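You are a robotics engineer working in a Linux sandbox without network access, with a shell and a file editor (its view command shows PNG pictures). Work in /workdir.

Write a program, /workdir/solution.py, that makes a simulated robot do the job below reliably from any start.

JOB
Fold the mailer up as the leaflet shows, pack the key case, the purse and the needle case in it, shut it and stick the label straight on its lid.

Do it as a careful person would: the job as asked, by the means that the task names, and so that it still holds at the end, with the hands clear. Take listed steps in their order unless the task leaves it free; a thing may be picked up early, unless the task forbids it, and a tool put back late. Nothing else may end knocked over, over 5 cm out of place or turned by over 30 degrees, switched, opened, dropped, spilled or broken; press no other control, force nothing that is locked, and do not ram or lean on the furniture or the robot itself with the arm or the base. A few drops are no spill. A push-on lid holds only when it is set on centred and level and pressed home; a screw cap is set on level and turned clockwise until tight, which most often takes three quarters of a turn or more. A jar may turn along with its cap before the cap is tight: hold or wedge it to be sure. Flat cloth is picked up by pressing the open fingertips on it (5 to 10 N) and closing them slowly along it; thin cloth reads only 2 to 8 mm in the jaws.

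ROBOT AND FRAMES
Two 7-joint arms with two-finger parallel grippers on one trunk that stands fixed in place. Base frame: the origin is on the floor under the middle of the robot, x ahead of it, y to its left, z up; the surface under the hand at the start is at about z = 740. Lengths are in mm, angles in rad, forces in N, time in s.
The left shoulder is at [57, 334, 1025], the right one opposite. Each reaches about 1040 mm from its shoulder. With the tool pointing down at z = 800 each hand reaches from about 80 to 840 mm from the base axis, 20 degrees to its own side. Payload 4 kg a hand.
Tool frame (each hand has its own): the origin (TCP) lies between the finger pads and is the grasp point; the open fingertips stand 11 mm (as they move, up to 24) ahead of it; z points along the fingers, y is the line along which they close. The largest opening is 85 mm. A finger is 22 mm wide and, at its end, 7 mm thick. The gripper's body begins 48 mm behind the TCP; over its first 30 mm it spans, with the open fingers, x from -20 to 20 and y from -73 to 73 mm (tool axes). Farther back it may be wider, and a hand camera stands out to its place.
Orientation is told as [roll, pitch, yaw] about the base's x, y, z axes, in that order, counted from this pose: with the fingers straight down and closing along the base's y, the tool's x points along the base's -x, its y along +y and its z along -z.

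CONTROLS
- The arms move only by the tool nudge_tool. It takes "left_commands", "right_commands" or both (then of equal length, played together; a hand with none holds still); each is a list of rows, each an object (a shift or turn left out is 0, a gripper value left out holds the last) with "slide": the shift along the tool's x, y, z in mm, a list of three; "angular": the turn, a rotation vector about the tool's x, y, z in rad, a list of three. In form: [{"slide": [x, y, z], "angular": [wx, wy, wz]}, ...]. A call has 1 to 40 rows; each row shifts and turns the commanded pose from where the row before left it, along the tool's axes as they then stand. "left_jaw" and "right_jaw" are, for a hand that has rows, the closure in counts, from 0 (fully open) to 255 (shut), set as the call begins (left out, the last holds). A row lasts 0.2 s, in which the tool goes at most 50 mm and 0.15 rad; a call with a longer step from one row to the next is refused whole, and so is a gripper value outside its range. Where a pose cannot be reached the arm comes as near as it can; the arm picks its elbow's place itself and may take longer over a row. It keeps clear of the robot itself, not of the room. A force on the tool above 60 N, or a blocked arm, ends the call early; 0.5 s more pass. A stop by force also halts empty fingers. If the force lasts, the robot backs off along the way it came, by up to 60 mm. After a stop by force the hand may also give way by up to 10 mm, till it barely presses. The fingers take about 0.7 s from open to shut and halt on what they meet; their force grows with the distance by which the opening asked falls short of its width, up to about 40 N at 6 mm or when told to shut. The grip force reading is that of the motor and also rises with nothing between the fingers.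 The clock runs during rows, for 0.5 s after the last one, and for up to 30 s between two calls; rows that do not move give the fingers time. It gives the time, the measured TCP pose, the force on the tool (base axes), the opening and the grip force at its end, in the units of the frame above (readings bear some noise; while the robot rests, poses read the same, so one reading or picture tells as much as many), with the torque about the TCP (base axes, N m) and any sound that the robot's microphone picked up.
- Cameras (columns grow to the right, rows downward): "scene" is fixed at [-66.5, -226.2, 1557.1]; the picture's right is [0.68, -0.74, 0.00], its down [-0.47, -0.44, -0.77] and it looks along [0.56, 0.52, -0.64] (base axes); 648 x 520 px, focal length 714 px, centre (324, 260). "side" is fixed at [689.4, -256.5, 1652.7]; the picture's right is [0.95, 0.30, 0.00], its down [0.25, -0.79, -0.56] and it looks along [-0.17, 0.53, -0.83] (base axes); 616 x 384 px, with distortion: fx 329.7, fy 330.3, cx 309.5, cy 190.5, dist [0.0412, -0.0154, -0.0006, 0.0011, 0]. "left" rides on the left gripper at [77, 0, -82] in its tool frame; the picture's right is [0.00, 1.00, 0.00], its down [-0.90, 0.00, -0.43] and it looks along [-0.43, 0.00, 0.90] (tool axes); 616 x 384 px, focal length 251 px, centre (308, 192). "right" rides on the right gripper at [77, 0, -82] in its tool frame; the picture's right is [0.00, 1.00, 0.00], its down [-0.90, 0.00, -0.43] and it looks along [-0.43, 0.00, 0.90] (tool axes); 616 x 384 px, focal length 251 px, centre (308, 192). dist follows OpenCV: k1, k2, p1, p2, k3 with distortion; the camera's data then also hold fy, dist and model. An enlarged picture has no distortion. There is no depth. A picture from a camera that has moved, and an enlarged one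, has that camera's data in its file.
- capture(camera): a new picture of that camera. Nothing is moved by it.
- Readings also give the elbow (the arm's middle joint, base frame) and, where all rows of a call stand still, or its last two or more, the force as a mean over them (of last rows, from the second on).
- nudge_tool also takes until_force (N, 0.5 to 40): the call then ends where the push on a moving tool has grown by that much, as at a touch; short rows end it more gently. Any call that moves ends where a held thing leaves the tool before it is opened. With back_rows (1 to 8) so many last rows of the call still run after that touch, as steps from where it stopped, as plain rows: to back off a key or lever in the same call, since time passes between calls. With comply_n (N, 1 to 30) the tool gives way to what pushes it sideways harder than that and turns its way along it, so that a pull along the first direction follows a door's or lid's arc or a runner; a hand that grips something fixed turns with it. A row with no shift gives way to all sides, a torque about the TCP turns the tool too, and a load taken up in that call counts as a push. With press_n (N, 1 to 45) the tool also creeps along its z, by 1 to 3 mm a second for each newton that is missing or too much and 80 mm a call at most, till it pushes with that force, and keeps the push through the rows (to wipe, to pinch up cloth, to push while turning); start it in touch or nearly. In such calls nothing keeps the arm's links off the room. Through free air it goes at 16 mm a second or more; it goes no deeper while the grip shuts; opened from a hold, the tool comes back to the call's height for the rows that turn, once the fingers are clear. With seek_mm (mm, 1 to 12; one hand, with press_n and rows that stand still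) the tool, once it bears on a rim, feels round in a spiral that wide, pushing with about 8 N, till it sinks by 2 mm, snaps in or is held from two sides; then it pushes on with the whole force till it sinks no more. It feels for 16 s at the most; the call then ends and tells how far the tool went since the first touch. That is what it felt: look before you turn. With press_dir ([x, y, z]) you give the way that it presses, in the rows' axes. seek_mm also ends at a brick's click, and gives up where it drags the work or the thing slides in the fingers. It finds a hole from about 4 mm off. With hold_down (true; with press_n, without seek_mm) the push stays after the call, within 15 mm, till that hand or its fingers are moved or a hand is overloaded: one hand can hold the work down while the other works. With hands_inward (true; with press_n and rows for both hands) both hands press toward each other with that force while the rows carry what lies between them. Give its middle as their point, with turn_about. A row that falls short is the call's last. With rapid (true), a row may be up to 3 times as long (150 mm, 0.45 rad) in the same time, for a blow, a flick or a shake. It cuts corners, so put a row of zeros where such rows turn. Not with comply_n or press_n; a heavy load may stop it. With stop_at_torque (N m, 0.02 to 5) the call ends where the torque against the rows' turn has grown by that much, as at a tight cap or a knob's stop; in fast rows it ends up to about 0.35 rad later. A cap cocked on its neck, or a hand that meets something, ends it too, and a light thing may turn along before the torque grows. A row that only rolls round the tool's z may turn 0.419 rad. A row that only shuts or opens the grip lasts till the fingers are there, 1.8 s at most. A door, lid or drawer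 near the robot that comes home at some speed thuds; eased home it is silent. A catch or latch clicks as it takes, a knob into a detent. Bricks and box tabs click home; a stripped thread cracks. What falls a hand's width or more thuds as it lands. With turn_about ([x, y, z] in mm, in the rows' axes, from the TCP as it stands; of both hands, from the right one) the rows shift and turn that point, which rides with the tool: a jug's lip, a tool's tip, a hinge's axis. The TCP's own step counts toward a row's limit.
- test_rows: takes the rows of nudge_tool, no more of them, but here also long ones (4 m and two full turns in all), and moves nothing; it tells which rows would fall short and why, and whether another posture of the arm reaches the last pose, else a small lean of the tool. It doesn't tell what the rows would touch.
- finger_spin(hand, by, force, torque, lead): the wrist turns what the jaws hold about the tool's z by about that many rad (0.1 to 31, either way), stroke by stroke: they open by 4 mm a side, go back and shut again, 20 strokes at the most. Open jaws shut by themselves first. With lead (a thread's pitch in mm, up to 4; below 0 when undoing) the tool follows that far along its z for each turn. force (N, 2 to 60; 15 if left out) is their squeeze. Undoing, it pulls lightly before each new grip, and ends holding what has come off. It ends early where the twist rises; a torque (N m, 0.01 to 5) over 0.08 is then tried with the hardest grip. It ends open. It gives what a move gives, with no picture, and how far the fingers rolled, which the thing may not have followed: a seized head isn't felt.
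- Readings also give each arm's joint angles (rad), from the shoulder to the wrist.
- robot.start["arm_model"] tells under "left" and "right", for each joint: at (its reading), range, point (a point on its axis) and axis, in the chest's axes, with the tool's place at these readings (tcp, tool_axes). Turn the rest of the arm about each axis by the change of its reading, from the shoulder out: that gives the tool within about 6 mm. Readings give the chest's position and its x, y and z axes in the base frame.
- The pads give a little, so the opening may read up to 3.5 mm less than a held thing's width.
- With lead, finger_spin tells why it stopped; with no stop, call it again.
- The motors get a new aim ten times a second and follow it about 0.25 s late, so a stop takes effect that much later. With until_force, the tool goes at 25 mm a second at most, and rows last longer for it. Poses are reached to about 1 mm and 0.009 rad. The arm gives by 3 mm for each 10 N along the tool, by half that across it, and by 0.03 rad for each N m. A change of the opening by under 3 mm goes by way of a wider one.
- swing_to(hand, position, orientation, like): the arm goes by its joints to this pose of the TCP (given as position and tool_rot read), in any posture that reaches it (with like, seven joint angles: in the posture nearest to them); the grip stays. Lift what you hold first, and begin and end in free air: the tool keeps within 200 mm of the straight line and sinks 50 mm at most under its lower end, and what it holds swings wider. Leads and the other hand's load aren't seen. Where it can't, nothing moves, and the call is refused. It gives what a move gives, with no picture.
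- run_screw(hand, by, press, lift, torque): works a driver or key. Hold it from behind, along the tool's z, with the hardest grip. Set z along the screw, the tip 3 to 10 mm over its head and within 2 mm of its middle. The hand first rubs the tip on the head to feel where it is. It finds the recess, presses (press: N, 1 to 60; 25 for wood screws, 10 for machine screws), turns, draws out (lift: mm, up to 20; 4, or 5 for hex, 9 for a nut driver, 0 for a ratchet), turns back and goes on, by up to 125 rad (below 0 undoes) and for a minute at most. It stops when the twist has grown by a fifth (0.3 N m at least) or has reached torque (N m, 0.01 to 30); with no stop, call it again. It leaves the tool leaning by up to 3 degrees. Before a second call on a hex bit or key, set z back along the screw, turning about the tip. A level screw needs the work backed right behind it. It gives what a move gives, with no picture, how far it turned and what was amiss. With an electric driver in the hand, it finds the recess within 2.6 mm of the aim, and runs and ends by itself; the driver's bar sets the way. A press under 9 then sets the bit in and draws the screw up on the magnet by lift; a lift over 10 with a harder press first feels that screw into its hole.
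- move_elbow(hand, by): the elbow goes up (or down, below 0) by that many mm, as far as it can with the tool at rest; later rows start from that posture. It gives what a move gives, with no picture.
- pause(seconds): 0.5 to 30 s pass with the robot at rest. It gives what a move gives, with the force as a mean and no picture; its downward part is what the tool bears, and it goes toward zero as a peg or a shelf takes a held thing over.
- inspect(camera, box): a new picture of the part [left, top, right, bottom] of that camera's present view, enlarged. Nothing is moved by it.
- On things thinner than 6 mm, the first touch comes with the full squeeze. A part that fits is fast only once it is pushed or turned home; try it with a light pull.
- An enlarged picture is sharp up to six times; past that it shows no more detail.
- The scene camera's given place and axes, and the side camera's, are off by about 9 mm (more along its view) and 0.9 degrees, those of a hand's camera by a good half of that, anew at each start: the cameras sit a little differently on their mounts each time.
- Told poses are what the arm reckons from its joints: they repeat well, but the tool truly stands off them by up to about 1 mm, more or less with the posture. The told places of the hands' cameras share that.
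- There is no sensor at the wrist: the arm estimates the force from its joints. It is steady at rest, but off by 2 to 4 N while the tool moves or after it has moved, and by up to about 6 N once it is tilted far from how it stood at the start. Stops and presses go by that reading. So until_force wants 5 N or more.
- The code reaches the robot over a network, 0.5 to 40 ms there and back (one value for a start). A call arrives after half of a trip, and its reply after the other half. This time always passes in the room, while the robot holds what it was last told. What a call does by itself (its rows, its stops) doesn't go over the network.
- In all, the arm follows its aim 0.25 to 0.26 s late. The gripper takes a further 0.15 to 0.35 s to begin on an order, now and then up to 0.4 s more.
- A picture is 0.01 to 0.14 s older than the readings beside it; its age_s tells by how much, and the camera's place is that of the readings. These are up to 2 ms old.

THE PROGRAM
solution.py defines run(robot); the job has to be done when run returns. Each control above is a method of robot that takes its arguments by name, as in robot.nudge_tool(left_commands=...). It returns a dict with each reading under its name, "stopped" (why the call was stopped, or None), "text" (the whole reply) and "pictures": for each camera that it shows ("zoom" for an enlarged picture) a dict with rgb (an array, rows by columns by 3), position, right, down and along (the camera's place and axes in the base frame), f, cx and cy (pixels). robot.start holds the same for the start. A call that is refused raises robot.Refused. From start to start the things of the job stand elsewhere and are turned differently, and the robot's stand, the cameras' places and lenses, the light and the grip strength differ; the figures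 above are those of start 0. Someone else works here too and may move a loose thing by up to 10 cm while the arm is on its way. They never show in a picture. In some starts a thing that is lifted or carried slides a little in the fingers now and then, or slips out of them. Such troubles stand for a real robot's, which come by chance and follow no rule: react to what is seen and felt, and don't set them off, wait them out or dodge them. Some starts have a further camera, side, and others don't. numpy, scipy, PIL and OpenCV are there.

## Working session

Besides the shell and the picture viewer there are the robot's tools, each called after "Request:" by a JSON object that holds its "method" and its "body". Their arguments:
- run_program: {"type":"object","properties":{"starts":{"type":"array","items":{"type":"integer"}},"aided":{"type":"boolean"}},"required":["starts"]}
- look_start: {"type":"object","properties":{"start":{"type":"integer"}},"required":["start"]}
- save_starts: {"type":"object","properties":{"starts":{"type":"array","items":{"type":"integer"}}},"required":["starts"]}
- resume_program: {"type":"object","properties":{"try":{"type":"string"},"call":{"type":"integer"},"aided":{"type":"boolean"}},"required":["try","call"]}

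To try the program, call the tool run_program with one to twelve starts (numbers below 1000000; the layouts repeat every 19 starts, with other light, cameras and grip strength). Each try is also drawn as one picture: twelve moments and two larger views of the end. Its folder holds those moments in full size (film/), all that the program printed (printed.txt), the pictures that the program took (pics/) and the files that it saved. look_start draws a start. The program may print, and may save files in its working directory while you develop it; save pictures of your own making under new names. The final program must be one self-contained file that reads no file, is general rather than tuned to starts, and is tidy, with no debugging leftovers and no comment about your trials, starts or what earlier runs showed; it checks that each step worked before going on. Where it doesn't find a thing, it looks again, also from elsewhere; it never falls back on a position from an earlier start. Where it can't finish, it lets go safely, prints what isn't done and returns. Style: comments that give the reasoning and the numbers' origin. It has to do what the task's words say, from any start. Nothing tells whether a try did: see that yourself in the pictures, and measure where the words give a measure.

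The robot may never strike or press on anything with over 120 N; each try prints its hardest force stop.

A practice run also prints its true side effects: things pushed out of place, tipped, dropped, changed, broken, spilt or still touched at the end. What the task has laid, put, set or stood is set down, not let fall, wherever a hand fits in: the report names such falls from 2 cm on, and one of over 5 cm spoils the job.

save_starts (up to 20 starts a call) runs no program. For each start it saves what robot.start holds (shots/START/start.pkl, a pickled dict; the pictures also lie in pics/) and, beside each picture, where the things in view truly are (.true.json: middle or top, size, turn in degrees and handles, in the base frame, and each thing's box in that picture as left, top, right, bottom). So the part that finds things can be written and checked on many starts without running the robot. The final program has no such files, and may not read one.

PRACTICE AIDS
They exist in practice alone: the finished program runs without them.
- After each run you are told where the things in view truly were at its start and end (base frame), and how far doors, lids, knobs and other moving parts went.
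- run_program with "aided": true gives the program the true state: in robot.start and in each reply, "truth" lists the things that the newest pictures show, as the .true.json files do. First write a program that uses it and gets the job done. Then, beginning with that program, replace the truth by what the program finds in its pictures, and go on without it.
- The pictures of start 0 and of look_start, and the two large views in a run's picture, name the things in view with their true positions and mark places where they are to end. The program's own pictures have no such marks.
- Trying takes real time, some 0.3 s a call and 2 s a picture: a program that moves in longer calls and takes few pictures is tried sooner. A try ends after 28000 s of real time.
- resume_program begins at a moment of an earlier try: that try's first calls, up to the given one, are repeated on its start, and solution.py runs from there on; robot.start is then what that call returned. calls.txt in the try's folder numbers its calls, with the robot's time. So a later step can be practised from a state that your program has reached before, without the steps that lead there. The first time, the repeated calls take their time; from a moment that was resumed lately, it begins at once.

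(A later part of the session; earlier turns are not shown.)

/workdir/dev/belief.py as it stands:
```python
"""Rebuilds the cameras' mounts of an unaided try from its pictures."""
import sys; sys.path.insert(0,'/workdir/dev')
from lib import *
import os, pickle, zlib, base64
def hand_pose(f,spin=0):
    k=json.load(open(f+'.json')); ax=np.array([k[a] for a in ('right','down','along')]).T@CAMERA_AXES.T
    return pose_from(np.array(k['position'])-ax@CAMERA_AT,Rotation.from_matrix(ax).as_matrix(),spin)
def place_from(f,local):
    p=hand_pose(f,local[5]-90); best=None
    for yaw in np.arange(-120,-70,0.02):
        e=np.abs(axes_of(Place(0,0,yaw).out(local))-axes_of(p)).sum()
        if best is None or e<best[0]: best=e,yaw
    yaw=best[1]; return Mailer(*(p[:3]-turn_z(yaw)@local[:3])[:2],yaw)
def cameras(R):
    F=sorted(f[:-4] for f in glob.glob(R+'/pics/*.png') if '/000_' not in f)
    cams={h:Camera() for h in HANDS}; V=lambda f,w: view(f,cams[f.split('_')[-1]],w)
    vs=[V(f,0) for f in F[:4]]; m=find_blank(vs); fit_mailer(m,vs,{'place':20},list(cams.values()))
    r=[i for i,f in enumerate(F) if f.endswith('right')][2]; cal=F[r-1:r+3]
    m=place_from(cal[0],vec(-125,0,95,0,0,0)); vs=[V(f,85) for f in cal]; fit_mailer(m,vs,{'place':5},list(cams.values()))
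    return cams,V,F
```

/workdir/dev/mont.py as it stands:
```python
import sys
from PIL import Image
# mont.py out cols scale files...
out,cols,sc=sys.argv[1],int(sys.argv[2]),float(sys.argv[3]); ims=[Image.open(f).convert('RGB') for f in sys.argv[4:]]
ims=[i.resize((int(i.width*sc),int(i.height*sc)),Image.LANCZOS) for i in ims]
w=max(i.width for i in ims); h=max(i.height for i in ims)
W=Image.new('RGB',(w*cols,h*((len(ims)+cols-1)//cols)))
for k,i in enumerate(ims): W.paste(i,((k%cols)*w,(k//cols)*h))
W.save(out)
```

```bash
cd /workdir; P=runs/095_start133/pics; python dev/mont.py tmp/m133.png 3 0.7 $P/422_left.png $P/427_left.png $P/435_left.png $P/443_left.png $P/451_left.png $P/461_left.png $P/469_left.png $P/475_left.png $P/483_left.png $P/490_left.png $P/520_left.png $P/543_left.png $P/567_left.png $P/392_left.png $P/394_right.png; sed -n '355,400p' runs/095_start133/calls.txt
```

```text
355 690.9 s nudge_tool
356 692.0 s nudge_tool
357 693.3 s nudge_tool
358 694.6 s nudge_tool
359 696.3 s nudge_tool
360 698.6 s nudge_tool
361 700.5 s nudge_tool
362 701.9 s nudge_tool
363 703.4 s nudge_tool
364 704.7 s nudge_tool
365 706.0 s nudge_tool
366 708.3 s nudge_tool
367 709.8 s nudge_tool
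368 712.6 s nudge_tool
369 713.3 s nudge_tool
370 714.9 s nudge_tool
371 715.9 s pause
372 715.9 s capture
373 719.8 s nudge_tool
374 719.8 s test_rows
375 722.3 s nudge_tool
376 723.3 s pause
377 723.3 s capture
378 725.5 s nudge_tool
379 727.0 s nudge_tool
380 729.1 s nudge_tool
381 730.0 s nudge_tool
382 733.0 s nudge_tool
383 734.6 s nudge_tool
384 735.6 s pause
385 735.7 s capture
386 749.1 s nudge_tool
387 751.0 s nudge_tool
388 752.7 s nudge_tool
389 754.3 s nudge_tool
390 755.4 s nudge_tool
391 756.4 s pause
392 756.4 s capture
393 758.3 s nudge_tool
394 760.4 s test_rows
395 761.9 s nudge_tool
396 763.6 s nudge_tool
397 765.8 s nudge_tool
398 768.4 s move_elbow
399 769.4 s pause
400 769.4 s capture
```

View /workdir/tmp/m133.png

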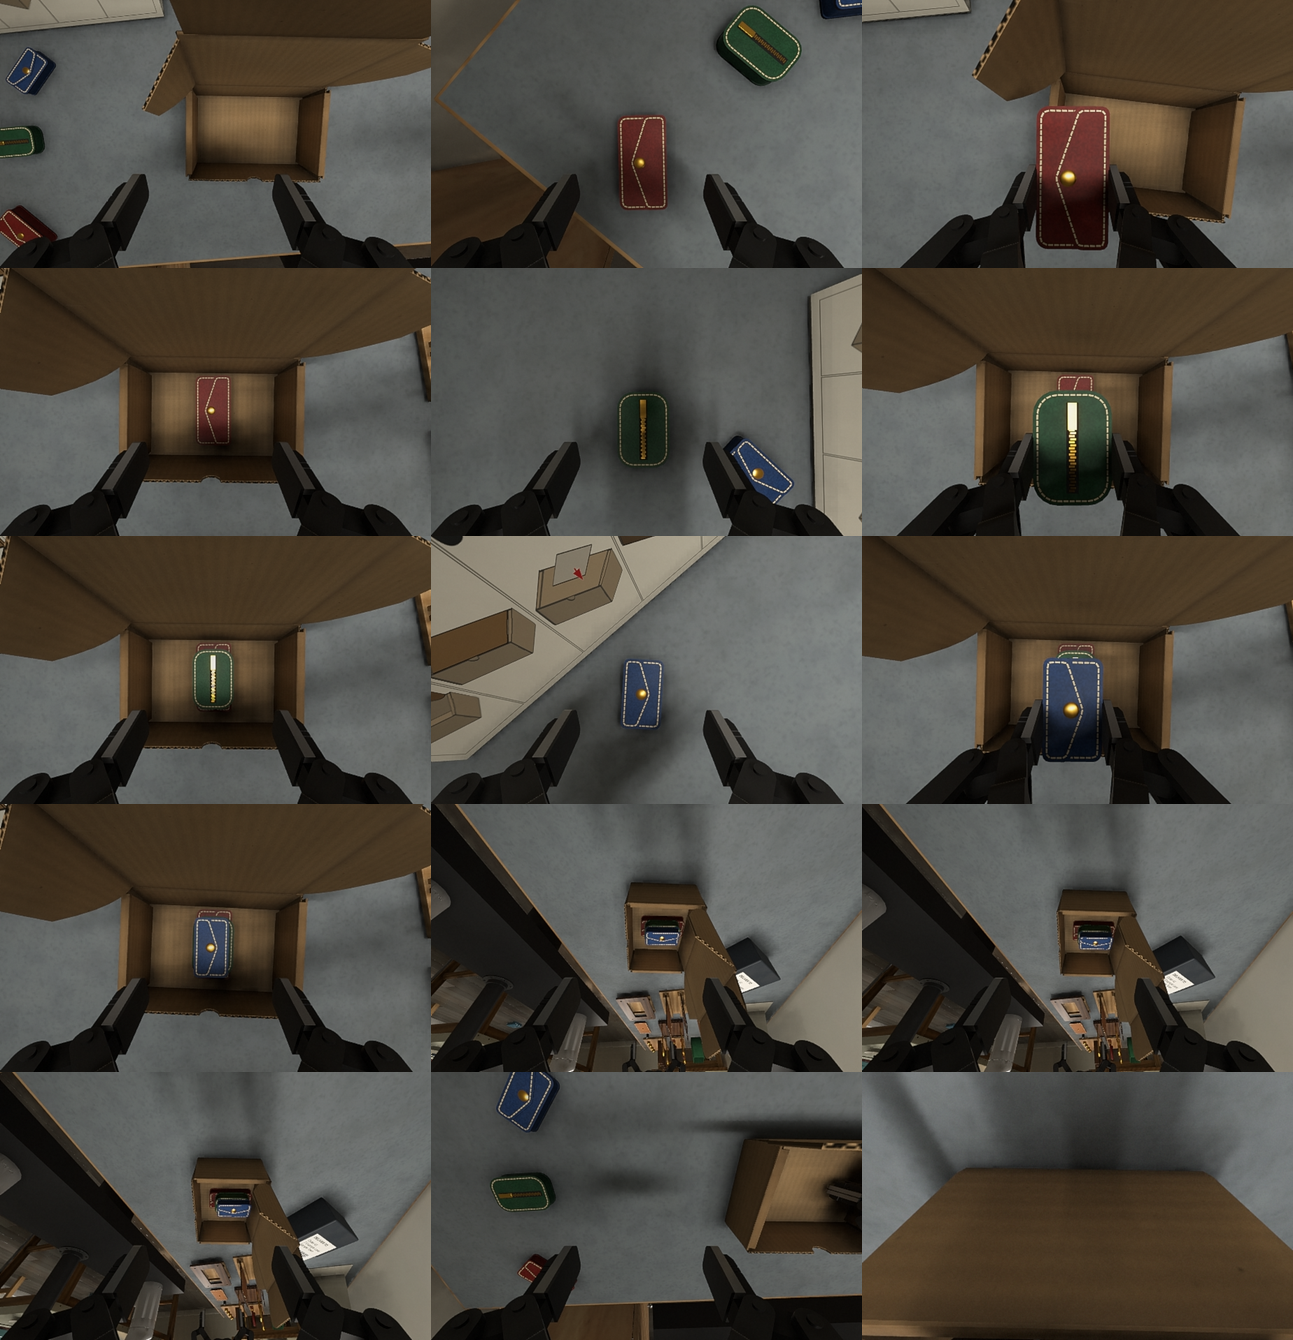

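```bash
cd /workdir; cat src/b_model.py; grep -n "def fit_crease" -A32 src/c_vision.py; grep -n "def fit_shifted" -A25 src/c_vision.py;  grep -n "def fit_strip" -A25 src/c_vision.py; grep -n "def fit_lid" -A25 src/c_vision.py
```

```text
# ------------------------------------------------------------------------------------------------ the things

def rectangle(u0, u1, v0, v1):
    return [(u0, v0), (u1, v0), (u1, v1), (u0, v1)]


def both_sides(points):
    return points + [(-u, v) for u, v in points[::-1]]


# The sizes below are measured on the things themselves; where they lie is always taken from pictures.
# Length, width and height of what is to be packed, the longest first, since they are stacked.
ITEMS = {'key case': (95, 48, 17), 'purse': (76, 52, 18), 'needle case': (70, 40, 16)}
# The 92 mm label lies on top of its feeder and juts out by 23 mm. Outlines count from the label's middle.
LABEL, LABEL_HEIGHT = rectangle(-46, 46, -46, 46), 75.0
FEEDER, FEEDER_ROOM = rectangle(-60, 60, -23, 96), rectangle(-80, 80, -60, 116)


def item_outline(name, margin=0):
    u, v = vec(*ITEMS[name][:2]) / 2 + margin
    return rectangle(-u, u, -v, v)


# The flat blank: u runs to the right and v toward the lid, from the middle of the bottom.
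# For each panel: the panel it hangs on, a point of its crease, the way it points, and its outline.
CARD = 3.0   # the board's thickness; its creases lie at half of that
PANELS = {
    'bottom': (None, None, None, both_sides([(98.2, -61.4), (98.2, 61.4)])),
    'front': ('bottom', (0, -61.4), (0, -1), both_sides(
        [(0.1, -119.5), (7.8, -122.7), (11, -130.5), (95, -130.5), (95, -61.4)])),
    'back': ('bottom', (0, 61.4), (0, 1), both_sides([(95, 61.4), (95, 130.2)])),
    'lid': ('back', (0, 130.2), (0, 1), both_sides([(87, 130.2), (87, 249.6)])),
    'flap': ('lid', (0, 249.6), (0, 1), both_sides(
        [(82.5, 249.6), (82.5, 289), (79.5, 300), (71.5, 308.5), (60, 311.5)])),
}
# These come in pairs and are given for the right side. Outer wall, top and inner wall make up a side's "strip".
EAR = [(95, 65), (148.5, 65), (152.5, 69), (152.5, 113.5), (127.5, 127), (95, 128.3)]
SIDE_PANELS = {
    'outer': ('bottom', 98.2, [(98.2, -63.5), (167.3, -63.5), (167.3, 63.5), (98.2, 63.5)]),
    'top': ('outer', 167.3, [(167.3, -59.5), (174.1, -59.5), (174.1, 59.5), (167.3, 59.5)]),
    'inner': ('top', 174.1, [(174.1, -59.5), (242, -56.5), (242, -44), (245, -44), (245, -22), (242, -22),
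                             (242, 22), (245, 22), (245, 44), (242, 44), (242, 56.5), (174.1, 59.5)]),
    'front ear': ('front', 95, [(u, -v) for u, v in EAR[::-1]]),
    'back ear': ('back', 95, EAR),
    'wing': ('lid', 87, [(87, 132), (103, 136), (125, 151), (140, 167), (149, 184), (149, 224), (87, 246)]),
}
PANELS.update({
    f'{side} {name}': (parent if parent in PANELS else f'{side} {parent}', (s * crease, 0), (s, 0),
                       [(s * u, v) for u, v in outline][::s])
    for side, s in SIDE.items() for name, (parent, crease, outline) in SIDE_PANELS.items()})
BLANK = [panel[3] for panel in PANELS.values()]

# The lines of that drawing by which the hands are placed.
SIDE_CREASE, EAR_CREASE, WING_CREASE = (SIDE_PANELS[name][1] for name in ('outer', 'back ear', 'wing'))
END_CREASE, LID_CREASE, FLAP_CREASE = (PANELS[name][1][1] for name in ('back', 'lid', 'flap'))
FRONT_EDGE, FLAP_EDGE, STRIP_EDGE = -130.5, 311.5, 242.0
FLAP_LENGTH = FLAP_EDGE - FLAP_CREASE
END = {'front': -1, 'back': 1}


def strip_of(side):
    return [f'{side} {name}' for name in ('outer', 'top', 'inner')]


def panel_frames(angles):
    """For each panel, the turn and shift that take its flat outline to its folded place."""
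    frames = {'bottom': (np.eye(3), vec(0, 0, CARD / 2))}
    for name, (parent, point, way, _) in PANELS.items():
        if parent:
            fold = turn(np.radians(angles.get(name, 0.0)) * vec(way[1], -way[0], 0))
            axes, shift = frames[parent]
            point = vec(*point, 0)
            frames[name] = axes @ fold, shift + axes @ (point - fold @ point)
    return frames


def along_outline(outline, spacing):
    """Points along an anticlockwise outline, and the outward direction at each."""
    corners = np.array([(u, v, 0) for u, v in outline], float)
    points, outward = [], []
    for a, b in zip(corners, np.roll(corners, -1, 0)):
        count = int(round(np.linalg.norm(b - a) / spacing))
        points += [a + (b - a) * (i + 0.5) / count for i in range(count)]
        outward += [np.cross(unit(b - a), [0, 0, 1])] * count
    return np.array(points), np.array(outward)


def flat_map():
    """The number of the panel at each mm of the flat blank, -1 beside it; the middle is at 320, 320."""
    numbers = np.full((640, 640), -1, np.int16)
    for k, outline in enumerate(BLANK):
        cv2.fillPoly(numbers, [np.int32((np.array(outline) + 320) * 16)], k, shift=4)
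    return numbers


FLAT_MAP = flat_map()
RIMS = [along_outline(outline, 6) for outline in BLANK]
RIM_PANEL = np.concatenate([np.full(len(points), k) for k, (points, _) in enumerate(RIMS)])
RIM_POINTS, RIM_OUTWARD = (np.vstack(part) for part in zip(*RIMS))


class Mailer(Place):
    """Where the mailer is believed to lie and how far each crease is folded."""

    def __init__(self, x, y, yaw):
        super().__init__(x, y, yaw)
        self.angles = {name: 0.0 for name in PANELS if name != 'bottom'}

    def changed(self, x=0, y=0, yaw=0, **angles):
        """A copy that is shifted and turned by so much, and has these creases set."""
        other = Mailer(self.centre[0] + x, self.centre[1] + y, self.yaw + yaw)
        other.angles = {**self.angles, **angles}
        return other

    def become(self, other):
        self.centre, self.yaw, self.angles = other.centre, other.yaw, other.angles

    def tilt(self):
        """How far the lid leans from upright toward the front; 90 is shut."""
        return self.angles['back'] + self.angles['lid'] - 90

    def frames(self):
        axes, shifts = (np.array(part) for part in zip(*panel_frames(self.angles).values()))
        return turn_z(self.yaw) @ axes, self.point(shifts)

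    def rim(self):
        """Points along the panels' edges and creases, in the robot's frame."""
        axes, shifts = self.frames()
        return np.einsum('nij,nj->ni', axes[RIM_PANEL], RIM_POINTS) + shifts[RIM_PANEL]

    def first_met(self, eye, points):
        """The number of the first panel on the sight line through each point, -1 for none."""
        nearest, met = np.full(len(points), np.inf), np.full(len(points), -1)
        for k, (axes, shift) in enumerate(zip(*self.frames())):
            origin, rays = (eye - shift) @ axes, (points - eye) @ axes
            reach = -origin[2] / np.where(rays[:, 2] == 0, 1e-9, rays[:, 2])
            u, v = np.clip(origin[:2] + reach[:, None] * rays[:, :2] + 320.5, 0, 639).astype(int).T
            hit = (reach > 0) & (reach < nearest) & (FLAT_MAP[v, u] == k)
            nearest[hit], met[hit] = reach[hit], k
        return met

    def seen_edges(self, eye):
        """The rim points that show as edges from `eye`.

        Gives their numbers, the shift from the middle of the board to its outline, the direction across each
        edge, and whether more card lies behind it. Left out are hidden edges, those that are seen nearly end on,
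        and those before card that lies within 20 degrees of their own panel and so is shaded alike.
        """
        axes, points = self.frames()[0], self.rim()
        normal, outward = axes[RIM_PANEL, :, 2], np.einsum('nij,nj->ni', axes[RIM_PANEL], RIM_OUTWARD)
        across = np.cross(points - eye, np.cross(normal, outward))
        size = np.linalg.norm(across, axis=1)
        across *= (np.where(dot(across, outward) < 0, -1, 1) / size)[:, None]
        distance = np.linalg.norm(points - eye, axis=1)
        behind = self.first_met(eye, points + across * (2.5 + 0.01 * distance)[:, None])   # 2.5 mm and 2.5 pixels out
        alike = (behind >= 0) & (np.abs(dot(axes[behind, :, 2], normal)) > cosd(20))
        shown = (self.first_met(eye, points - 2 * outward) == RIM_PANEL) & ~alike & (size > 0.4 * distance)
        shift = normal * (np.sign(dot(normal, across)) * CARD / 2)[:, None]
        return np.flatnonzero(shown), shift[shown], across[shown], behind[shown] >= 0
227:def fit_crease(mailer, views, name, low, high, loose):
228-    """Finds how far a crease is folded, anywhere from low to high, while the `loose` parts give a little."""
229-    guesses = [mailer.changed(**{name: angle}) for angle in np.arange(low, high + 1, 2.0)]
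230-    fit_best(mailer, views, guesses, {**loose, name: 4})
231-    return mailer.angles[name]
232-
233-
234-def fit_shifted(mailer, views, loose):
235-    """Finds a mailer that has slid by up to 21 mm and 12 degrees, or, failing that, been moved by 10 cm and 32."""
236-    def near(count, step, turns, turn_step):
237-        return [mailer.changed(step * x, step * y, turn_step * yaw) for yaw in range(-turns, turns + 1)
238-                for x, y in itertools.product(range(-count, count + 1), repeat=2)]
239-    fit_best(mailer, views, near(3, 7, 3, 4), loose)
240-    if quality(mailer, views) < 0.12:
241-        fit_best(mailer, views, near(6, 16, 4, 8), {**loose, 'place': 10}, reach=9)
242-        fit_best(mailer, views, near(2, 7, 2, 4), loose)
243-
244-
245-def fit_raised_lid(mailer, views):
246-    """Finds how far the back wall has come up and how far the flap is bent."""
247-    guesses = [mailer.changed(back=back, lid=1, flap=flap) for back in range(0, 70, 4) for flap in range(10, 71, 12)]
248-    fit_best(mailer, views, guesses, {'place': 2, 'back': 4, 'lid': 3, 'flap': 6})
249-
250-
251-def fit_strip(mailer, views, side):
252-    """Finds a box that may have slid, and how far a strip that was let go has sprung back."""
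253-    def shape(fold, curl):
254-        top = 0.7 * max(0, curl - 70)   # the inner crease is the weaker one, and takes the first 70 degrees alone
255-        return dict(zip(strip_of(side), (fold, top, curl - top)))
256-    loose = {'place': 3, **dict.fromkeys(strip_of(side), 8)}
257-    mailer.angles.update(shape(50, 85))   # where it rests after a whole roll
258-    fit_shifted(mailer, views, loose)
259-    guesses = [mailer.changed(**shape(fold, curl)) for fold in range(6, 91, 6) for curl in range(20, 181, 10)]
234:def fit_shifted(mailer, views, loose):
235-    """Finds a mailer that has slid by up to 21 mm and 12 degrees, or, failing that, been moved by 10 cm and 32."""
236-    def near(count, step, turns, turn_step):
237-        return [mailer.changed(step * x, step * y, turn_step * yaw) for yaw in range(-turns, turns + 1)
238-                for x, y in itertools.product(range(-count, count + 1), repeat=2)]
239-    fit_best(mailer, views, near(3, 7, 3, 4), loose)
240-    if quality(mailer, views) < 0.12:
241-        fit_best(mailer, views, near(6, 16, 4, 8), {**loose, 'place': 10}, reach=9)
242-        fit_best(mailer, views, near(2, 7, 2, 4), loose)
243-
244-
245-def fit_raised_lid(mailer, views):
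246-    """Finds how far the back wall has come up and how far the flap is bent."""
247-    guesses = [mailer.changed(back=back, lid=1, flap=flap) for back in range(0, 70, 4) for flap in range(10, 71, 12)]
248-    fit_best(mailer, views, guesses, {'place': 2, 'back': 4, 'lid': 3, 'flap': 6})
249-
250-
251-def fit_strip(mailer, views, side):
252-    """Finds a box that may have slid, and how far a strip that was let go has sprung back."""
253-    def shape(fold, curl):
254-        top = 0.7 * max(0, curl - 70)   # the inner crease is the weaker one, and takes the first 70 degrees alone
255-        return dict(zip(strip_of(side), (fold, top, curl - top)))
256-    loose = {'place': 3, **dict.fromkeys(strip_of(side), 8)}
257-    mailer.angles.update(shape(50, 85))   # where it rests after a whole roll
258-    fit_shifted(mailer, views, loose)
259-    guesses = [mailer.changed(**shape(fold, curl)) for fold in range(6, 91, 6) for curl in range(20, 181, 10)]
251:def fit_strip(mailer, views, side):
252-    """Finds a box that may have slid, and how far a strip that was let go has sprung back."""
253-    def shape(fold, curl):
254-        top = 0.7 * max(0, curl - 70)   # the inner crease is the weaker one, and takes the first 70 degrees alone
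255-        return dict(zip(strip_of(side), (fold, top, curl - top)))
256-    loose = {'place': 3, **dict.fromkeys(strip_of(side), 8)}
257-    mailer.angles.update(shape(50, 85))   # where it rests after a whole roll
258-    fit_shifted(mailer, views, loose)
259-    guesses = [mailer.changed(**shape(fold, curl)) for fold in range(6, 91, 6) for curl in range(20, 181, 10)]
260-    fit_best(mailer, views, guesses, loose)
261-
262-
263-def fit_lid(mailer, views):
264-    """Finds how far the lid is down and the flap folded, and whether the wings are in or have sprung out."""
265-    loose = {'place': 3, 'lid': 4, 'flap': 4}
266-    fit_shifted(mailer, views, loose)
267-    # Inside the walls the wings stand at 87 degrees. Once the lid lifts them out, they rest at 0.65 * (96 - 12).
268-    states = [(lid, 87.0) for lid in range(24, 93, 4)] + [(lid, 55.0) for lid in range(8, 27, 4)]
269-    fit_best(mailer, views, [mailer.changed(lid=lid, flap=flap, **{'left wing': wing, 'right wing': wing})
270-                             for lid, wing in states for flap in range(10, 91, 6)], loose)
271-
272-
273-def fit_label(place, views, loose=10.0, slack=0.01, droop=0.0):
274-    """Fits the label's outline to the pictures; gives the share of its edge that shows there.
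275-
276-    `loose` is how far off its place may be, `slack` its height; a held one hangs down by about `droop` degrees.
263:def fit_lid(mailer, views):
264-    """Finds how far the lid is down and the flap folded, and whether the wings are in or have sprung out."""
265-    loose = {'place': 3, 'lid': 4, 'flap': 4}
266-    fit_shifted(mailer, views, loose)
267-    # Inside the walls the wings stand at 87 degrees. Once the lid lifts them out, they rest at 0.65 * (96 - 12).
268-    states = [(lid, 87.0) for lid in range(24, 93, 4)] + [(lid, 55.0) for lid in range(8, 27, 4)]
269-    fit_best(mailer, views, [mailer.changed(lid=lid, flap=flap, **{'left wing': wing, 'right wing': wing})
270-                             for lid, wing in states for flap in range(10, 91, 6)], loose)
271-
272-
273-def fit_label(place, views, loose=10.0, slack=0.01, droop=0.0):
274-    """Fits the label's outline to the pictures; gives the share of its edge that shows there.
275-
276-    `loose` is how far off its place may be, `slack` its height; a held one hangs down by about `droop` degrees.
277-    """
278-    rim, outward = along_outline(LABEL, 3)
279-    shape = np.zeros(2)   # its slope, and how much larger white paper looks than it is
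280-
281-    def apply(numbers):
282-        place.centre, place.yaw, shape[:] = numbers[:3].copy(), numbers[3], numbers[4:]
283-
284-    def outline():
285-        return place.point((rim + shape[1] * outward) @ turn([np.radians(shape[0]), 0, 0]))
286-
287-    def match(reach):
288-        parts = []
```

```bash
cd /workdir; sed -n '290,372p' runs/095_start133/calls.txt | awk '{printf "%s %s %s; ", $1,$2,$4}'; echo; cat tmp/mk087.py; cat tmp/extra.py | cut -c1-220; cat dev/tail.py | cut -c1-200; ls runs/095_start133/film; ls runs/095_start133/pics | grep png | tr '\n' ' '
```

```text
290 552.8 capture; 291 556.9 nudge_tool; 292 558.2 nudge_tool; 293 559.8 nudge_tool; 294 561.3 nudge_tool; 295 562.2 nudge_tool; 296 563.2 pause; 297 563.2 capture; 298 566.0 nudge_tool; 299 568.0 nudge_tool; 300 569.6 nudge_tool; 301 572.9 nudge_tool; 302 577.2 nudge_tool; 303 578.7 nudge_tool; 304 579.7 pause; 305 579.7 capture; 306 582.1 nudge_tool; 307 584.8 nudge_tool; 308 589.7 nudge_tool; 309 592.6 nudge_tool; 310 593.9 move_elbow; 311 594.9 pause; 312 594.9 capture; 313 596.5 nudge_tool; 314 598.6 nudge_tool; 315 603.3 nudge_tool; 316 605.4 nudge_tool; 317 607.2 nudge_tool; 318 608.5 nudge_tool; 319 610.3 nudge_tool; 320 611.6 nudge_tool; 321 612.9 nudge_tool; 322 614.6 nudge_tool; 323 616.9 nudge_tool; 324 619.0 nudge_tool; 325 620.3 nudge_tool; 326 622.0 nudge_tool; 327 623.3 nudge_tool; 328 625.2 nudge_tool; 329 627.5 nudge_tool; 330 629.4 nudge_tool; 331 630.7 nudge_tool; 332 632.4 nudge_tool; 333 633.7 nudge_tool; 334 635.6 nudge_tool; 335 637.9 nudge_tool; 336 639.8 nudge_tool; 337 641.3 nudge_tool; 338 642.2 nudge_tool; 339 643.6 nudge_tool; 340 645.4 nudge_tool; 341 649.1 nudge_tool; 342 650.1 move_elbow; 343 651.1 pause; 344 651.1 capture; 345 652.2 pause; 346 652.2 capture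; 347 676.6 nudge_tool; 348 677.8 nudge_tool; 349 679.3 nudge_tool; 350 682.0 nudge_tool; 351 684.8 nudge_tool; 352 686.2 nudge_tool; 353 688.0 nudge_tool; 354 689.3 nudge_tool; 355 690.9 nudge_tool; 356 692.0 nudge_tool; 357 693.3 nudge_tool; 358 694.6 nudge_tool; 359 696.3 nudge_tool; 360 698.6 nudge_tool; 361 700.5 nudge_tool; 362 701.9 nudge_tool; 363 703.4 nudge_tool; 364 704.7 nudge_tool; 365 706.0 nudge_tool; 366 708.3 nudge_tool; 367 709.8 nudge_tool; 368 712.6 nudge_tool; 369 713.3 nudge_tool; 370 714.9 nudge_tool; 371 715.9 pause; 372 715.9 capture; 
import sys; sys.path.insert(0,'/workdir/dev')
from belief import *
B={}
R='runs/086_start118'; cams,V,F=cameras(R); P=R+'/pics/'
m=place_from(P+'601_left',vec(15,50,185,0,0,90))
print(m.centre,m.yaw)
B[118]=dict(c=m.centre,yaw=m.yaw,cams={h:(c.mount,c.table) for h,c in cams.items()})
p=hand_pose(P+'583_right',180); print('right at 583',p)
R='runs/086_start121'; cams,V,F=cameras(R); P=R+'/pics/'
m=place_from(P+'299_right',raised(touching(vec(242+12,0,-1),(-1,0,0),(0,0,90),pads_only=True),65))
print(m.centre,m.yaw)
B[121]=dict(c=m.centre,yaw=m.yaw,cams={h:(c.mount,c.table) for h,c in cams.items()})
open('tmp/B087.txt','wb').write(base64.b64encode(pickle.dumps(B)))

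B = pickle.loads(base64.b64decode('gASVNQMAAAAAAAB9lChLdn2UKIwBY5SMFm51bXB5Ll9jb3JlLm11bHRpYXJyYXmUjAxfcmVjb25zdHJ1Y3SUk5SMBW51bXB5lIwHbmRhcnJheZSTlEsAhZRDAWKUh5RSlChLAUsDhZRoBowFZHR5cGWUk5SMAmY4lImIh5RSlChLA4wBPJROTk5K/
def probe(job, what, cams=('scene', 'right', 'left')):
    spy = job.spy; T = {}
    for c in cams:
        spy.capture(camera=c); T.update(spy.new)
    t = true_mailer(T); a = job.arms; l = T.get('label')
    log(what, 't%.1f' % spy.t, t and (t.centre[:2], '%.1f' % t.yaw), 'tilt', T.get('mailer', {}).get('tilt'), {short(n): round(T[k]['now']) for n, k in TRUE.items() if k in T and abs(T[k]['now']) > 1 and 'right' in n and
    state(job, what)
def state(job, what=''):
    a = job.arms; m = job.mailer
    for h in HANDS[1:]: log('    ', what, h, m.into(a.pose(h)), 'aim', m.into(a.aim[h])[:3], 'F', a.force(h) @ turn_z(m.yaw), 'w', a.width(h), np.round(a.reading[h + '_joint angles'], 2).tolist())
def p121(job):
    a = job.arms; m = job.mailer
    m.angles.update({'front':87,'back':87,'lid':1,'flap':10,'left front ear':87,'left back ear':87,'right front ear':87,'right back ear':87})
    a.aim = {'left': a.pose('left', 90), 'right': a.pose('right', 0)}; job.holder = 'left', 0, 32
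    probe(job, 'start')
    hand, s = 'right', 1
    a.aim['right'] = raised(a.aim['right'], -1.3)
    job.go(hand, [(s * 255, 0, 60, 0, 0, 90)], 0)
    edge, inward, radius, hold, height = vec(242, 0, 0), vec(-1, 0, 0), 72, (0, 0, 90), 50
    def at(z, bite):
        arc = radius - np.sqrt(radius ** 2 - z ** 2)
        return touching(edge + (arc + bite) * inward + vec(0, 0, z - 1), inward, hold, pads_only=True)
    def L(w):
        job.spy.capture(camera='right'); T = job.spy.new
        log(w, 't%.1f' % job.spy.t, job.where(hand), 'aim', m.into(a.aim[hand])[:3], 'F', a.force(hand) @ turn_z(m.yaw), 'w', a.width(hand), [T.get(TRUE[n], {}).get('now') for n in strip_of('right')])
        return T.get(TRUE['right inner'], {}).get('now', 0) + T.get(TRUE['right top'], {}).get('now', 0)
    for dz, b0 in ((0, 7), (0, 8), (1, 7), (0.5, 7), (0, 9), (0, 10), (-1, 7), (-2, 7), (-3, 7), (-2, 10), (1.5, 7)):
        log('=== dz', dz, 'bite', b0)
        job.go(hand, [raised(at(0, -7), 15), raised(at(0, -7), 4), raised(at(0, -7), dz)], speed=60, wait=2, loaded=True); idle = a.force(hand); log('down', job.where(hand), idle @ turn_z(m.yaw))
        bite = b0
        job.go(hand, [raised(at(0, bite), dz)], speed=30, wait=2, loaded=True); log('bite', job.where(hand), a.force(hand) @ turn_z(m.yaw))
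        push = (idle - a.force(hand)) @ m.way(inward)
        bite += np.clip((13 - push) * 0.6, -1, 4); log('push %.1f bite %.1f' % (push, bite))
        job.go(hand, [at(z, bite) for z in np.arange(1 + min(dz, 1), 13)], speed=30, loaded=True); L('rise')
        job.go(hand, [at(12, -5), raised(at(0, -12), 25)], speed=60)
def p118(job):
    a = job.arms; m = job.mailer; arms = a
    a.aim = {'left': a.pose('left', 0), 'right': a.pose('right', 90)}
    z = axes_of(a.aim['right'])[:, 2]; askew = 5 * round((np.degrees(np.arctan2(z[1], z[0])) - m.yaw - 90) / 5); log('askew', askew)
    spot = aim = Place(*m.point((20, 0, 0))[:2], m.yaw, TABLE + 72)
    def lay(roll, slope, up=0): return aim.out(shifted(label_pose(roll, askew), 0, 61 * (1 - cosd(slope)), 61 * sind(slope) + up))
    def tap(u, v, up): return spot.out((u, v, up, 0, 0, 90))
    a.aim['right'] = a.pose('right', lay(0, 28, 15)[5]); log('aim', a.aim['right'], lay(0, 28, 15))
    a.aim['right'] = lay(0, 28, 15)
    real = a.go
    def go(paths, **o):
        real(paths, **o)
        if 'right' in paths: probe(job, 'r', ('left',))
    a.go = go; job.label = spot
    m.angles.update(front=86, back=90, lid=90, flap=88)
    for s in HANDS: m.angles.update({s+' outer':90,s+' top':93,s+' inner':87,s+' front ear':90,s+' back ear':90,s+' wing':87})
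    job.stick(askew)
def run(robot):
    spy = Spy(robot); job = Dev(spy); n = 121 if robot.start['left_grip_width'] < 10 else 118
    job.mailer = Mailer(*B[n]['c'][:2], B[n]['yaw'])
    for h in HANDS: job.cameras[h].mount, job.cameras[h].table = B[n]['cams'][h]
    try: (p121 if n == 121 else p118)(job)
    except Exception: log(traceback.format_exc())
    finally: pickle.dump(job.records, open('records.pkl', 'wb')); pickle.dump(spy.trace, open('trace.pkl', 'wb'))


# =========================================================================== development harness
import pickle, time, traceback, base64
np.set_printoptions(precision=1, suppress=True, linewidth=200)
TRUE = {n: 'mailer ' + {'front': 'front wall', 'back': 'back wall', 'flap': 'tuck flap'}.get(n, n.replace('outer', 'outer wall').replace('inner', 'inner wall').replace('top', 'wall top').replace('wing
LIM = np.array([3.05, 2.2, 3.05, 2.53, 3.05, 2.03, 3.05])
LOG = open('log.txt', 'w', buffering=1)
def log(*a): print(*a, file=LOG)
short = lambda n: ''.join(w[0] for w in n.split()) if ' ' in n else n


class Spy:
    def __init__(s, robot, n=0):
        s._r, s.start, s.Refused, s.n, s.T, s.new, s.t, s.trace = robot, robot.start, robot.Refused, n, {}, {}, 0, []
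        s.take(robot.start)

    def take(s, r):
        t = r.get('truth') or []
        s.new = {x['name']: x for x in (t['things'] if isinstance(t, dict) else t)}
        s.T.update(s.new)

    def __getattr__(s, name):
        def call(**k):
            s.n += 1
            try: r = getattr(s._r, name)(**k)
            except s.Refused as e:
                log('  #%d REFUSED %s' % (s.n, str(e)[:300])); raise
            if name in ('capture', 'inspect'): s.take(r)
            s.t = r.get('t', s.t)
            if name == 'test_rows' and 'short' in r['text']: log('  #%d test of %d rows: %s' % (s.n, len(k['left_commands']), r['text'][:160]))
            if name == 'swing_to': log('  #%d swing %s %.0f s from %s to %s' % (s.n, k['hand'], r['t'] - s.trace[-1][2]['t'], np.round(s.trace[-1][2][k['hand'] + '_joint angles'], 1).tolist(), np.roun
            if name != 'capture' and 'left_position' in r:
                s.trace.append((s.n, name, {a: b for a, b in r.items() if a not in ('pictures', 'truth')}, {a: b for a, b in k.items() if 'commands' not in a}))
                for h in HANDS:
                    q = np.array(r[h + '_joint angles'])
                    if (h + '_commands' in k) and ((LIM - np.abs(q)).min() < 0.02 or q[3] < 0.05): log('  #%d limit %s %s' % (s.n, h, np.round(q, 2).tolist()))
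                if r['stopped'] and 'as much as was asked' not in r['stopped']: log('  #%d STOP %s' % (s.n, r['stopped'][:110]))
                for l in r['text'].split('\n'):
                    if 'short by' in l or re.search('click|thud|crack|sound', l): log('  #%d %s' % (s.n, l[:200]))
            return r
        return call


def true_mailer(T):
    P, Q = [], []
    for n, (par, pt, way, _) in PANELS.items():
        if par == 'bottom' and TRUE[n] in T: P.append(pt); Q.append(T[TRUE[n]]['pivot'][:2])
    if 'mailer' in T: P.append((0, 0)); Q.append(T['mailer']['centre'][:2])
    if len(P) < 2: return None
    P, Q = np.array(P, float), np.array(Q); p, q = P - P.mean(0), Q - Q.mean(0)
    a = np.degrees(np.arctan2((p[:, 0] * q[:, 1] - p[:, 1] * q[:, 0]).sum(), (p * q).sum()))
    if 'mailer' in T and len(P) < 4: a = T['mailer']['yaw']
    m = Mailer(*(Q.mean(0) - turn_z(a)[:2, :2] @ P.mean(0)), a)
    m.angles = {n: T[k]['now'] for n, k in TRUE.items() if k in T}
    return m


class Dev(Job):
    FALLBACK = False

    def __init__(s, robot):
        super().__init__(robot); s.spy = robot; s.records = []; s.tag = ''
        def logged(m, v, f=fit_raised_lid):
            f(m, v); s.report(('raised',), ['back', 'lid', 'flap'])
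        globals()['fit_raised_lid'] = logged
        def logged2(m, v, side, f=fit_strip):
            f(m, v, side); T = {}
            for r in s.records[-2:]: T.update(r['truth'])
            s.spy.new = T; s.report(('strip',), strip_of(side))
        globals()['fit_strip'] = logged2

    def view(s, hand):
        v = s.last = super().view(hand); m = s.mailer
        s.records.append(dict(n=s.spy.n, hand=hand, tag=s.tag, w=s.arms.width(hand), mount=v.camera.mount.copy(), table=v.camera.table, truth=s.spy.new,
                              belief=m and (*m.centre[:2], m.yaw, dict(m.angles)), poses={h: s.arms.pose(h) for h in HANDS}, widths={h: s.arms.width(h) for h in HANDS}))
        return v

    def report(s, what, names=(), fallback=True):
        m, t = s.mailer, true_mailer(s.spy.new)
        s.records[-1].update(what=what, after=(*m.centre[:2], m.yaw, dict(m.angles)))
        if t is None:
            return log('#%d t%.0f %s %s' % (s.spy.n, s.spy.t, s.tag, what[0]), m.centre[:2], '%.1f' % m.yaw, *['%s=%.0f' % (short(n), m.angles[n]) for n in names])
        d = t.local(m.centre)[:2]; dy = wrap(m.yaw - t.yaw)
        off = {n: m.angles[n] - a for n, a in t.angles.items()}
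        bad = np.hypot(*d) > 5 or abs(dy) > 2 or any(abs(off.get(n, 0)) > 8 for n in names)
        log('#%d t%.0f %s %s at %s %.0f err %s %.1f' % (s.spy.n, s.spy.t, s.tag, what[0], t.centre[:2].round().astype(int), t.yaw, d, dy),
            *['%s=%.0f(%.0f)' % (short(n), m.angles[n], t.angles.get(n, np.nan)) for n in names], '|',
            *['%s %.0f(%.0f)' % (short(n), m.angles[n], t.angles[n]) for n, o in off.items() if abs(o) > 6 and n not in names],
            *(['tilt', s.spy.new['mailer']['tilt']] if s.spy.new.get('mailer', {}).get('tilt') else []), 'q%.2f' % agreement(m, [s.last]).mean(), '<<< BAD' if bad else '')
        if bad and s.FALLBACK and fallback:
            m.centre, m.yaw = t.centre, t.yaw; m.angles.update(t.angles)

    def look(s, *a, **k):
        super().look(*a, **k); s.report(('look', a, k), [n for n in k if n in PANELS])

    def measure(s, hand, name, *a, **k):
        super().measure(hand, name, *a, **k); s.report(('measure', (hand, name, *a), k), [name] + [n for n in k if n in PANELS]); return s.mailer.angles[name]

    def look_at_lid(s):
        super().look_at_lid(); T = {}
        for r in s.records[-2:]: T.update(r['truth'])
        s.spy.new = T; s.report(('lid',), ['lid', 'flap', 'back', 'left wing', 'right wing'])

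    def pull_clear(s, name):
        r = super().pull_clear(name)
        if r: s.things('pulled clear', [name])
        return r

    def find_blank_again(s):
        super().find_blank_again(); s.report(('blank',))

    def things(s, what, names):
        for n in names:
            p, t = s.label if n == 'label' else s.items[n], s.spy.new.get(n)
            if t: log('#%d t%.0f %s %s true %s %s tilt %s err %s %.0f' % (s.spy.n, s.spy.t, what, n, t['centre'], t['yaw'], t['tilt'], p.centre[:2] - t['centre'][:2], wrap(p.yaw - t['yaw'], 180)))

    def survey(s):
        super().survey(); s.spy.new = s.spy.T; s.report(('survey',)); s.things('survey', [*ITEMS, 'label'])
        log('edge', s.room.edge, 'mounts', *[c.mount for c in s.cameras.values()])

    def drag(s, path):
        log('drag to', path[-1].centre[:2], '%.0f' % path[-1].yaw, 'B', s.packing.centre[:2], s.packing.yaw, 'C', s.shutting.centre[:2]); super().drag(path)

    def pick(s, name, leans):
        r = super().pick(name, leans); s.things('picked lean %s spin %.0f w%.1f' % (r, s.arms.aim['left'][5], s.arms.width('left')), [name]); return r

    def find_label_again(s):
        super().find_label_again(); s.things('again', ['label'])

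    def pack(s, name, *a):
        def spy_find(n, v, g=GRID, level=0.0, f=find_item):
            p = f(n, v, g, level); t = s.spy.new.get(n)
            if level: log('  held', n, p and (s.mailer.local(p.centre)[:2], wrap(p.yaw - s.mailer.yaw, 180)), 'true', t and s.mailer.local(vec(*t['centre'])))
            return p
        real = find_item; globals()['find_item'] = spy_find
        try: super().pack(name, *a)
        finally: globals()['find_item'] = real
        s.report(('look', ('left',), {'back': 2}), ['back']); t = s.spy.new.get(name)
        if t: log('packed', name, s.mailer.local(vec(*t['centre'])), 'yaw', wrap(t['yaw'] - s.mailer.yaw, 180), 'tilt', t['tilt'])

    def held_label(s, e):
        p = super().held_label(e); t = s.spy.new.get('label')
        if t: log('held label: seen', e.local(p.centre), '%.1f' % wrap(p.yaw - e.yaw), 'true', e.local(vec(*t['centre'])), '%.1f' % wrap(t['yaw'] - e.yaw), 'tilt', t['tilt'])
        return p

    def calibrate(s):
        was = [c.mount.copy() for c in s.cameras.values()]; super().calibrate(); s.report(('calibrate',))
        log('mount change', *[np.round(c.mount - w, 2).tolist() for c, w in zip(s.cameras.values(), was)])

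    def stick(s, *a):
        s.things('peeled', ['label']); log('askew', a)
        try: super().stick(*a)
        finally:
            t, m = s.spy.new.get('label'), true_mailer(s.spy.new)
            if t and m: log('label on lid', m.local(vec(*t['centre'])), 'yaw %.1f' % wrap(t['yaw'] - m.yaw), 'tilt', t['tilt'], t['foot_top_z'])

    def state(s):
        d = {k: v for k, v in vars(s).items() if k not in ('arms', 'spy', 'records', 'last')}
        flat = lambda o: ('@', type(o).__name__, {k: flat(v) for k, v in vars(o).items()}) if type(o).__name__ in ('Camera', 'Mailer', 'Place', 'Room') else {k: flat(v) for k, v in o.items()} if isins
        return dict(job=flat(d), aim=s.arms.aim, n=s.spy.n)

    def restore(s, state):
        def build(o):
            if isinstance(o, tuple) and len(o) == 3 and isinstance(o[0], str) and o[0] == '@':
                x = object.__new__(globals()[o[1]]); vars(x).update({k: build(v) for k, v in o[2].items()}); return x
            return {k: build(v) for k, v in o.items()} if isinstance(o, dict) else o
        vars(s).update(build(state['job'])); s.arms.aim = state['aim']; s.spy.n = state['n']


def _tagged(name):
    def f(s, *a, **k):
        was, s.tag = s.tag, name + ''.join('_' + x for x in a if isinstance(x, str)).replace(' ', '_')
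        try: return getattr(Job, name)(s, *a, **k)
        finally: s.tag = was
    return f
for _n in ('ear', 'side_wall', 'raise_lid', 'peel', 'catch_wings', 'crease_flap', 'tuck'): setattr(Dev, _n, _tagged(_n))


def dev_run(robot, until=None, state=None, first=None, extra=None, cls=None):
    import zlib
    spy = Spy(robot); job = (cls or Dev)(spy); t0 = time.time()
    steps = job.steps(); names = [f.__name__ for _, f in steps]
    if state: job.restore(pickle.loads(zlib.decompress(base64.b64decode(state))))
    try:
        for (_, step), name in list(zip(steps, names))[names.index(first) if first else 0:]:
            if name == until: break
            job.tag = name
            open('state_%s.txt' % name, 'wb').write(base64.b64encode(zlib.compress(pickle.dumps(job.state()))))
            log('== %s #%d t%.0f real %.0f' % (name, spy.n, spy.t, time.time() - t0))
            step()
        if extra: extra(job)
        print('OK t%.0f real %.0f' % (spy.t, time.time() - t0)); log('OK t%.0f real %.0f' % (spy.t, time.time() - t0))
    except (Failed, robot.Refused) as e:
        print('FAILED in', job.tag, e); log('FAILED #%d t%.0f' % (spy.n, spy.t), job.tag, e, [l.split(', in ')[1].split()[0] + ':' + re.search(r'line (\d+)', l)[1] for l in traceback.format_tb(e.__tra
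        for c in ('scene', *HANDS): spy.capture(camera=c)
        log({short(n): spy.T[k]['now'] for n, k in TRUE.items() if k in spy.T})
        job.withdraw()
    except Exception:
        log(traceback.format_exc()); print(traceback.format_exc()[-400:])
    finally:
        pickle.dump(job.records, open('records.pkl', 'wb')); pickle.dump(spy.trace, open('trace.pkl', 'wb'))
00_0s.png
01_37s.png
02_72s.png
03_112s.png
04_161s.png
05_237s.png
06_296s.png
07_408s.png
08_560s.png
09_713s.png
10_835s.png
11_949s.png
000_left.png 000_right.png 000_scene.png 000_side.png 003_left.png 005_right.png 013_left.png 016_right.png 020_left.png 027_left.png 045_left.png 056_left.png 064_left.png 067_right.png 080_left.png 083_right.png 093_left.png 104_left.png 113_left.png 122_left.png 131_left.png 141_left.png 170_left.png 190_left.png 219_left.png 227_left.png 255_right.png 263_right.png 278_right.png 287_right.png 295_right.png 335_left.png 343_left.png 351_left.png 359_left.png 392_left.png 394_right.png 422_left.png 427_left.png 435_left.png 443_left.png 451_left.png 461_left.png 469_left.png 475_left.png 483_left.png 490_left.png 520_left.png 543_left.png 567_left.png 
```

```bash
cd /workdir; P=runs/095_start133/pics; python dev/mont.py tmp/m133b.png 2 1 $P/335_left.png $P/343_left.png $P/351_left.png $P/359_left.png $P/392_left.png $P/422_left.png runs/095_start133/film/08_560s.png runs/095_start133/film/09_713s.png; sed -n 150,232p src/c_vision.py
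```

```text
                                     weighted @ miss + (first - numbers) / spread ** 2)
        numbers += change
    apply(numbers)


def card_edges(mailer, view, reach):
    """How well an edge of card shows at each offset across each of the mailer's edges in sight.

    Against the table card stands out by its warmth, against other card only by its shading.
    """
    index, shift, across, on_card = mailer.seen_edges(view.eye())
    colours, shown, normal = view.across(mailer.rim()[index] + shift, across, reach + 2)
    inside, outside = (colours[:, :-4] + colours[:, 1:-3]) / 2, (colours[:, 3:-1] + colours[:, 4:]) / 2
    shown = shown[:, :-4] & shown[:, 4:]
    light, warm, _ = np.moveaxis(inside - outside, -1, 0)
    step = np.maximum(warm / 0.45, np.where(on_card[:, None], np.abs(light) / 0.35 * is_card(outside), light / 0.9))
    return index, normal, np.tanh(np.maximum(step, 0)) * is_card(colours[:, :-4]) * shown, colours, shown, on_card


def fit_mailer(mailer, views, loose, cameras=(), reaches=(8, 5, 3, 2)):
    """Fits the mailer, and the mounts of any `cameras`. `loose` is {'place' or a crease: how far off it may be}."""
    creases = [name for name in loose if name != 'place']

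    def apply(numbers):
        mailer.centre[:2], mailer.yaw = numbers[:2], numbers[2]
        mailer.angles.update(zip(creases, numbers[3:]))
        for camera, mount in zip(cameras, numbers[3 + len(creases):].reshape(-1, 6)):
            camera.mount = mount.copy()

    def match(reach):
        parts = []
        for k, view in enumerate(views):
            index, normal, response, _, _, on_card = card_edges(mailer, view, reach + 1)
            miss, strength = strongest(response)
            weight = ramp(strength, 0.25, 0.6) * np.where(on_card, 0.3, 1)   # on card it may be a shadow's edge
            parts.append((index + k * len(RIM_PANEL), normal, miss, weight))
        return [np.concatenate(part) for part in zip(*parts)]

    numbers = np.r_[mailer.centre[:2], mailer.yaw, [mailer.angles[name] for name in creases],
                    np.ravel([camera.mount for camera in cameras])]
    # A mount is said to be off by about 5 mm, more along its view, and by half a degree.
    place, mount = loose['place'], [3, 3, 6, 0.4, 0.4, 0.4]
    spread = [place, place, place / 2] + [loose[name] for name in creases] + mount * len(cameras)
    settle(numbers, spread, apply, lambda: np.vstack([view.pixels(mailer.rim()) for view in views]), match, reaches)


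def agreement(mailer, views, reach=2):
    """A score for each edge in sight: up to 1 if it shows, below 0 if it is missing or there is table for card."""
    scores = []
    for view in views:
        _, _, response, colours, shown, on_card = card_edges(mailer, view, reach)
        inside = colours[:, 0]
        missing = is_card(inside) * np.where(on_card, 0.3, 0.5)
        table = (1 - ramp(inside[:, 1], 0.1, 0.25)) * ramp(inside[:, 0], -1.2, -0.8)   # the dark other hand isn't
        scores.append((response.max(1) - missing - table)[shown.all(1)])
    return np.concatenate(scores)


def quality(mailer, views):
    """The mean score: 0.2 to 0.5 for a folded box, about 0.1 for the flat blank, -1 for bare table."""
    scores = agreement(mailer, views)
    return scores.mean() if len(scores) else -1.0


def fit_best(mailer, views, guesses, loose, reach=4):
    """Fits the mailer as it is believed to be and the three guesses that agree best, and keeps the best fit."""
    guesses = [mailer] + guesses
    scores = np.array([np.inf] + [agreement(guess, views, reach).sum() for guess in guesses[1:]])
    rims, fits = np.array([guess.rim()[::10] for guess in guesses]), []
    for _ in range(4):
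        k = scores.argmax()
        scores[np.linalg.norm(rims - rims[k], axis=2).max(1) < 8] = -np.inf   # these would end in the same fit
        fits.append(guesses[k].changed())
        fit_mailer(fits[-1], views, loose, reaches=(2 * reach, 5, 3, 2))
    mailer.become(max(fits, key=lambda fit: agreement(fit, views).sum()))


def fit_crease(mailer, views, name, low, high, loose):
    """Finds how far a crease is folded, anywhere from low to high, while the `loose` parts give a little."""
    guesses = [mailer.changed(**{name: angle}) for angle in np.arange(low, high + 1, 2.0)]
    fit_best(mailer, views, guesses, {**loose, name: 4})
    return mailer.angles[name]
```

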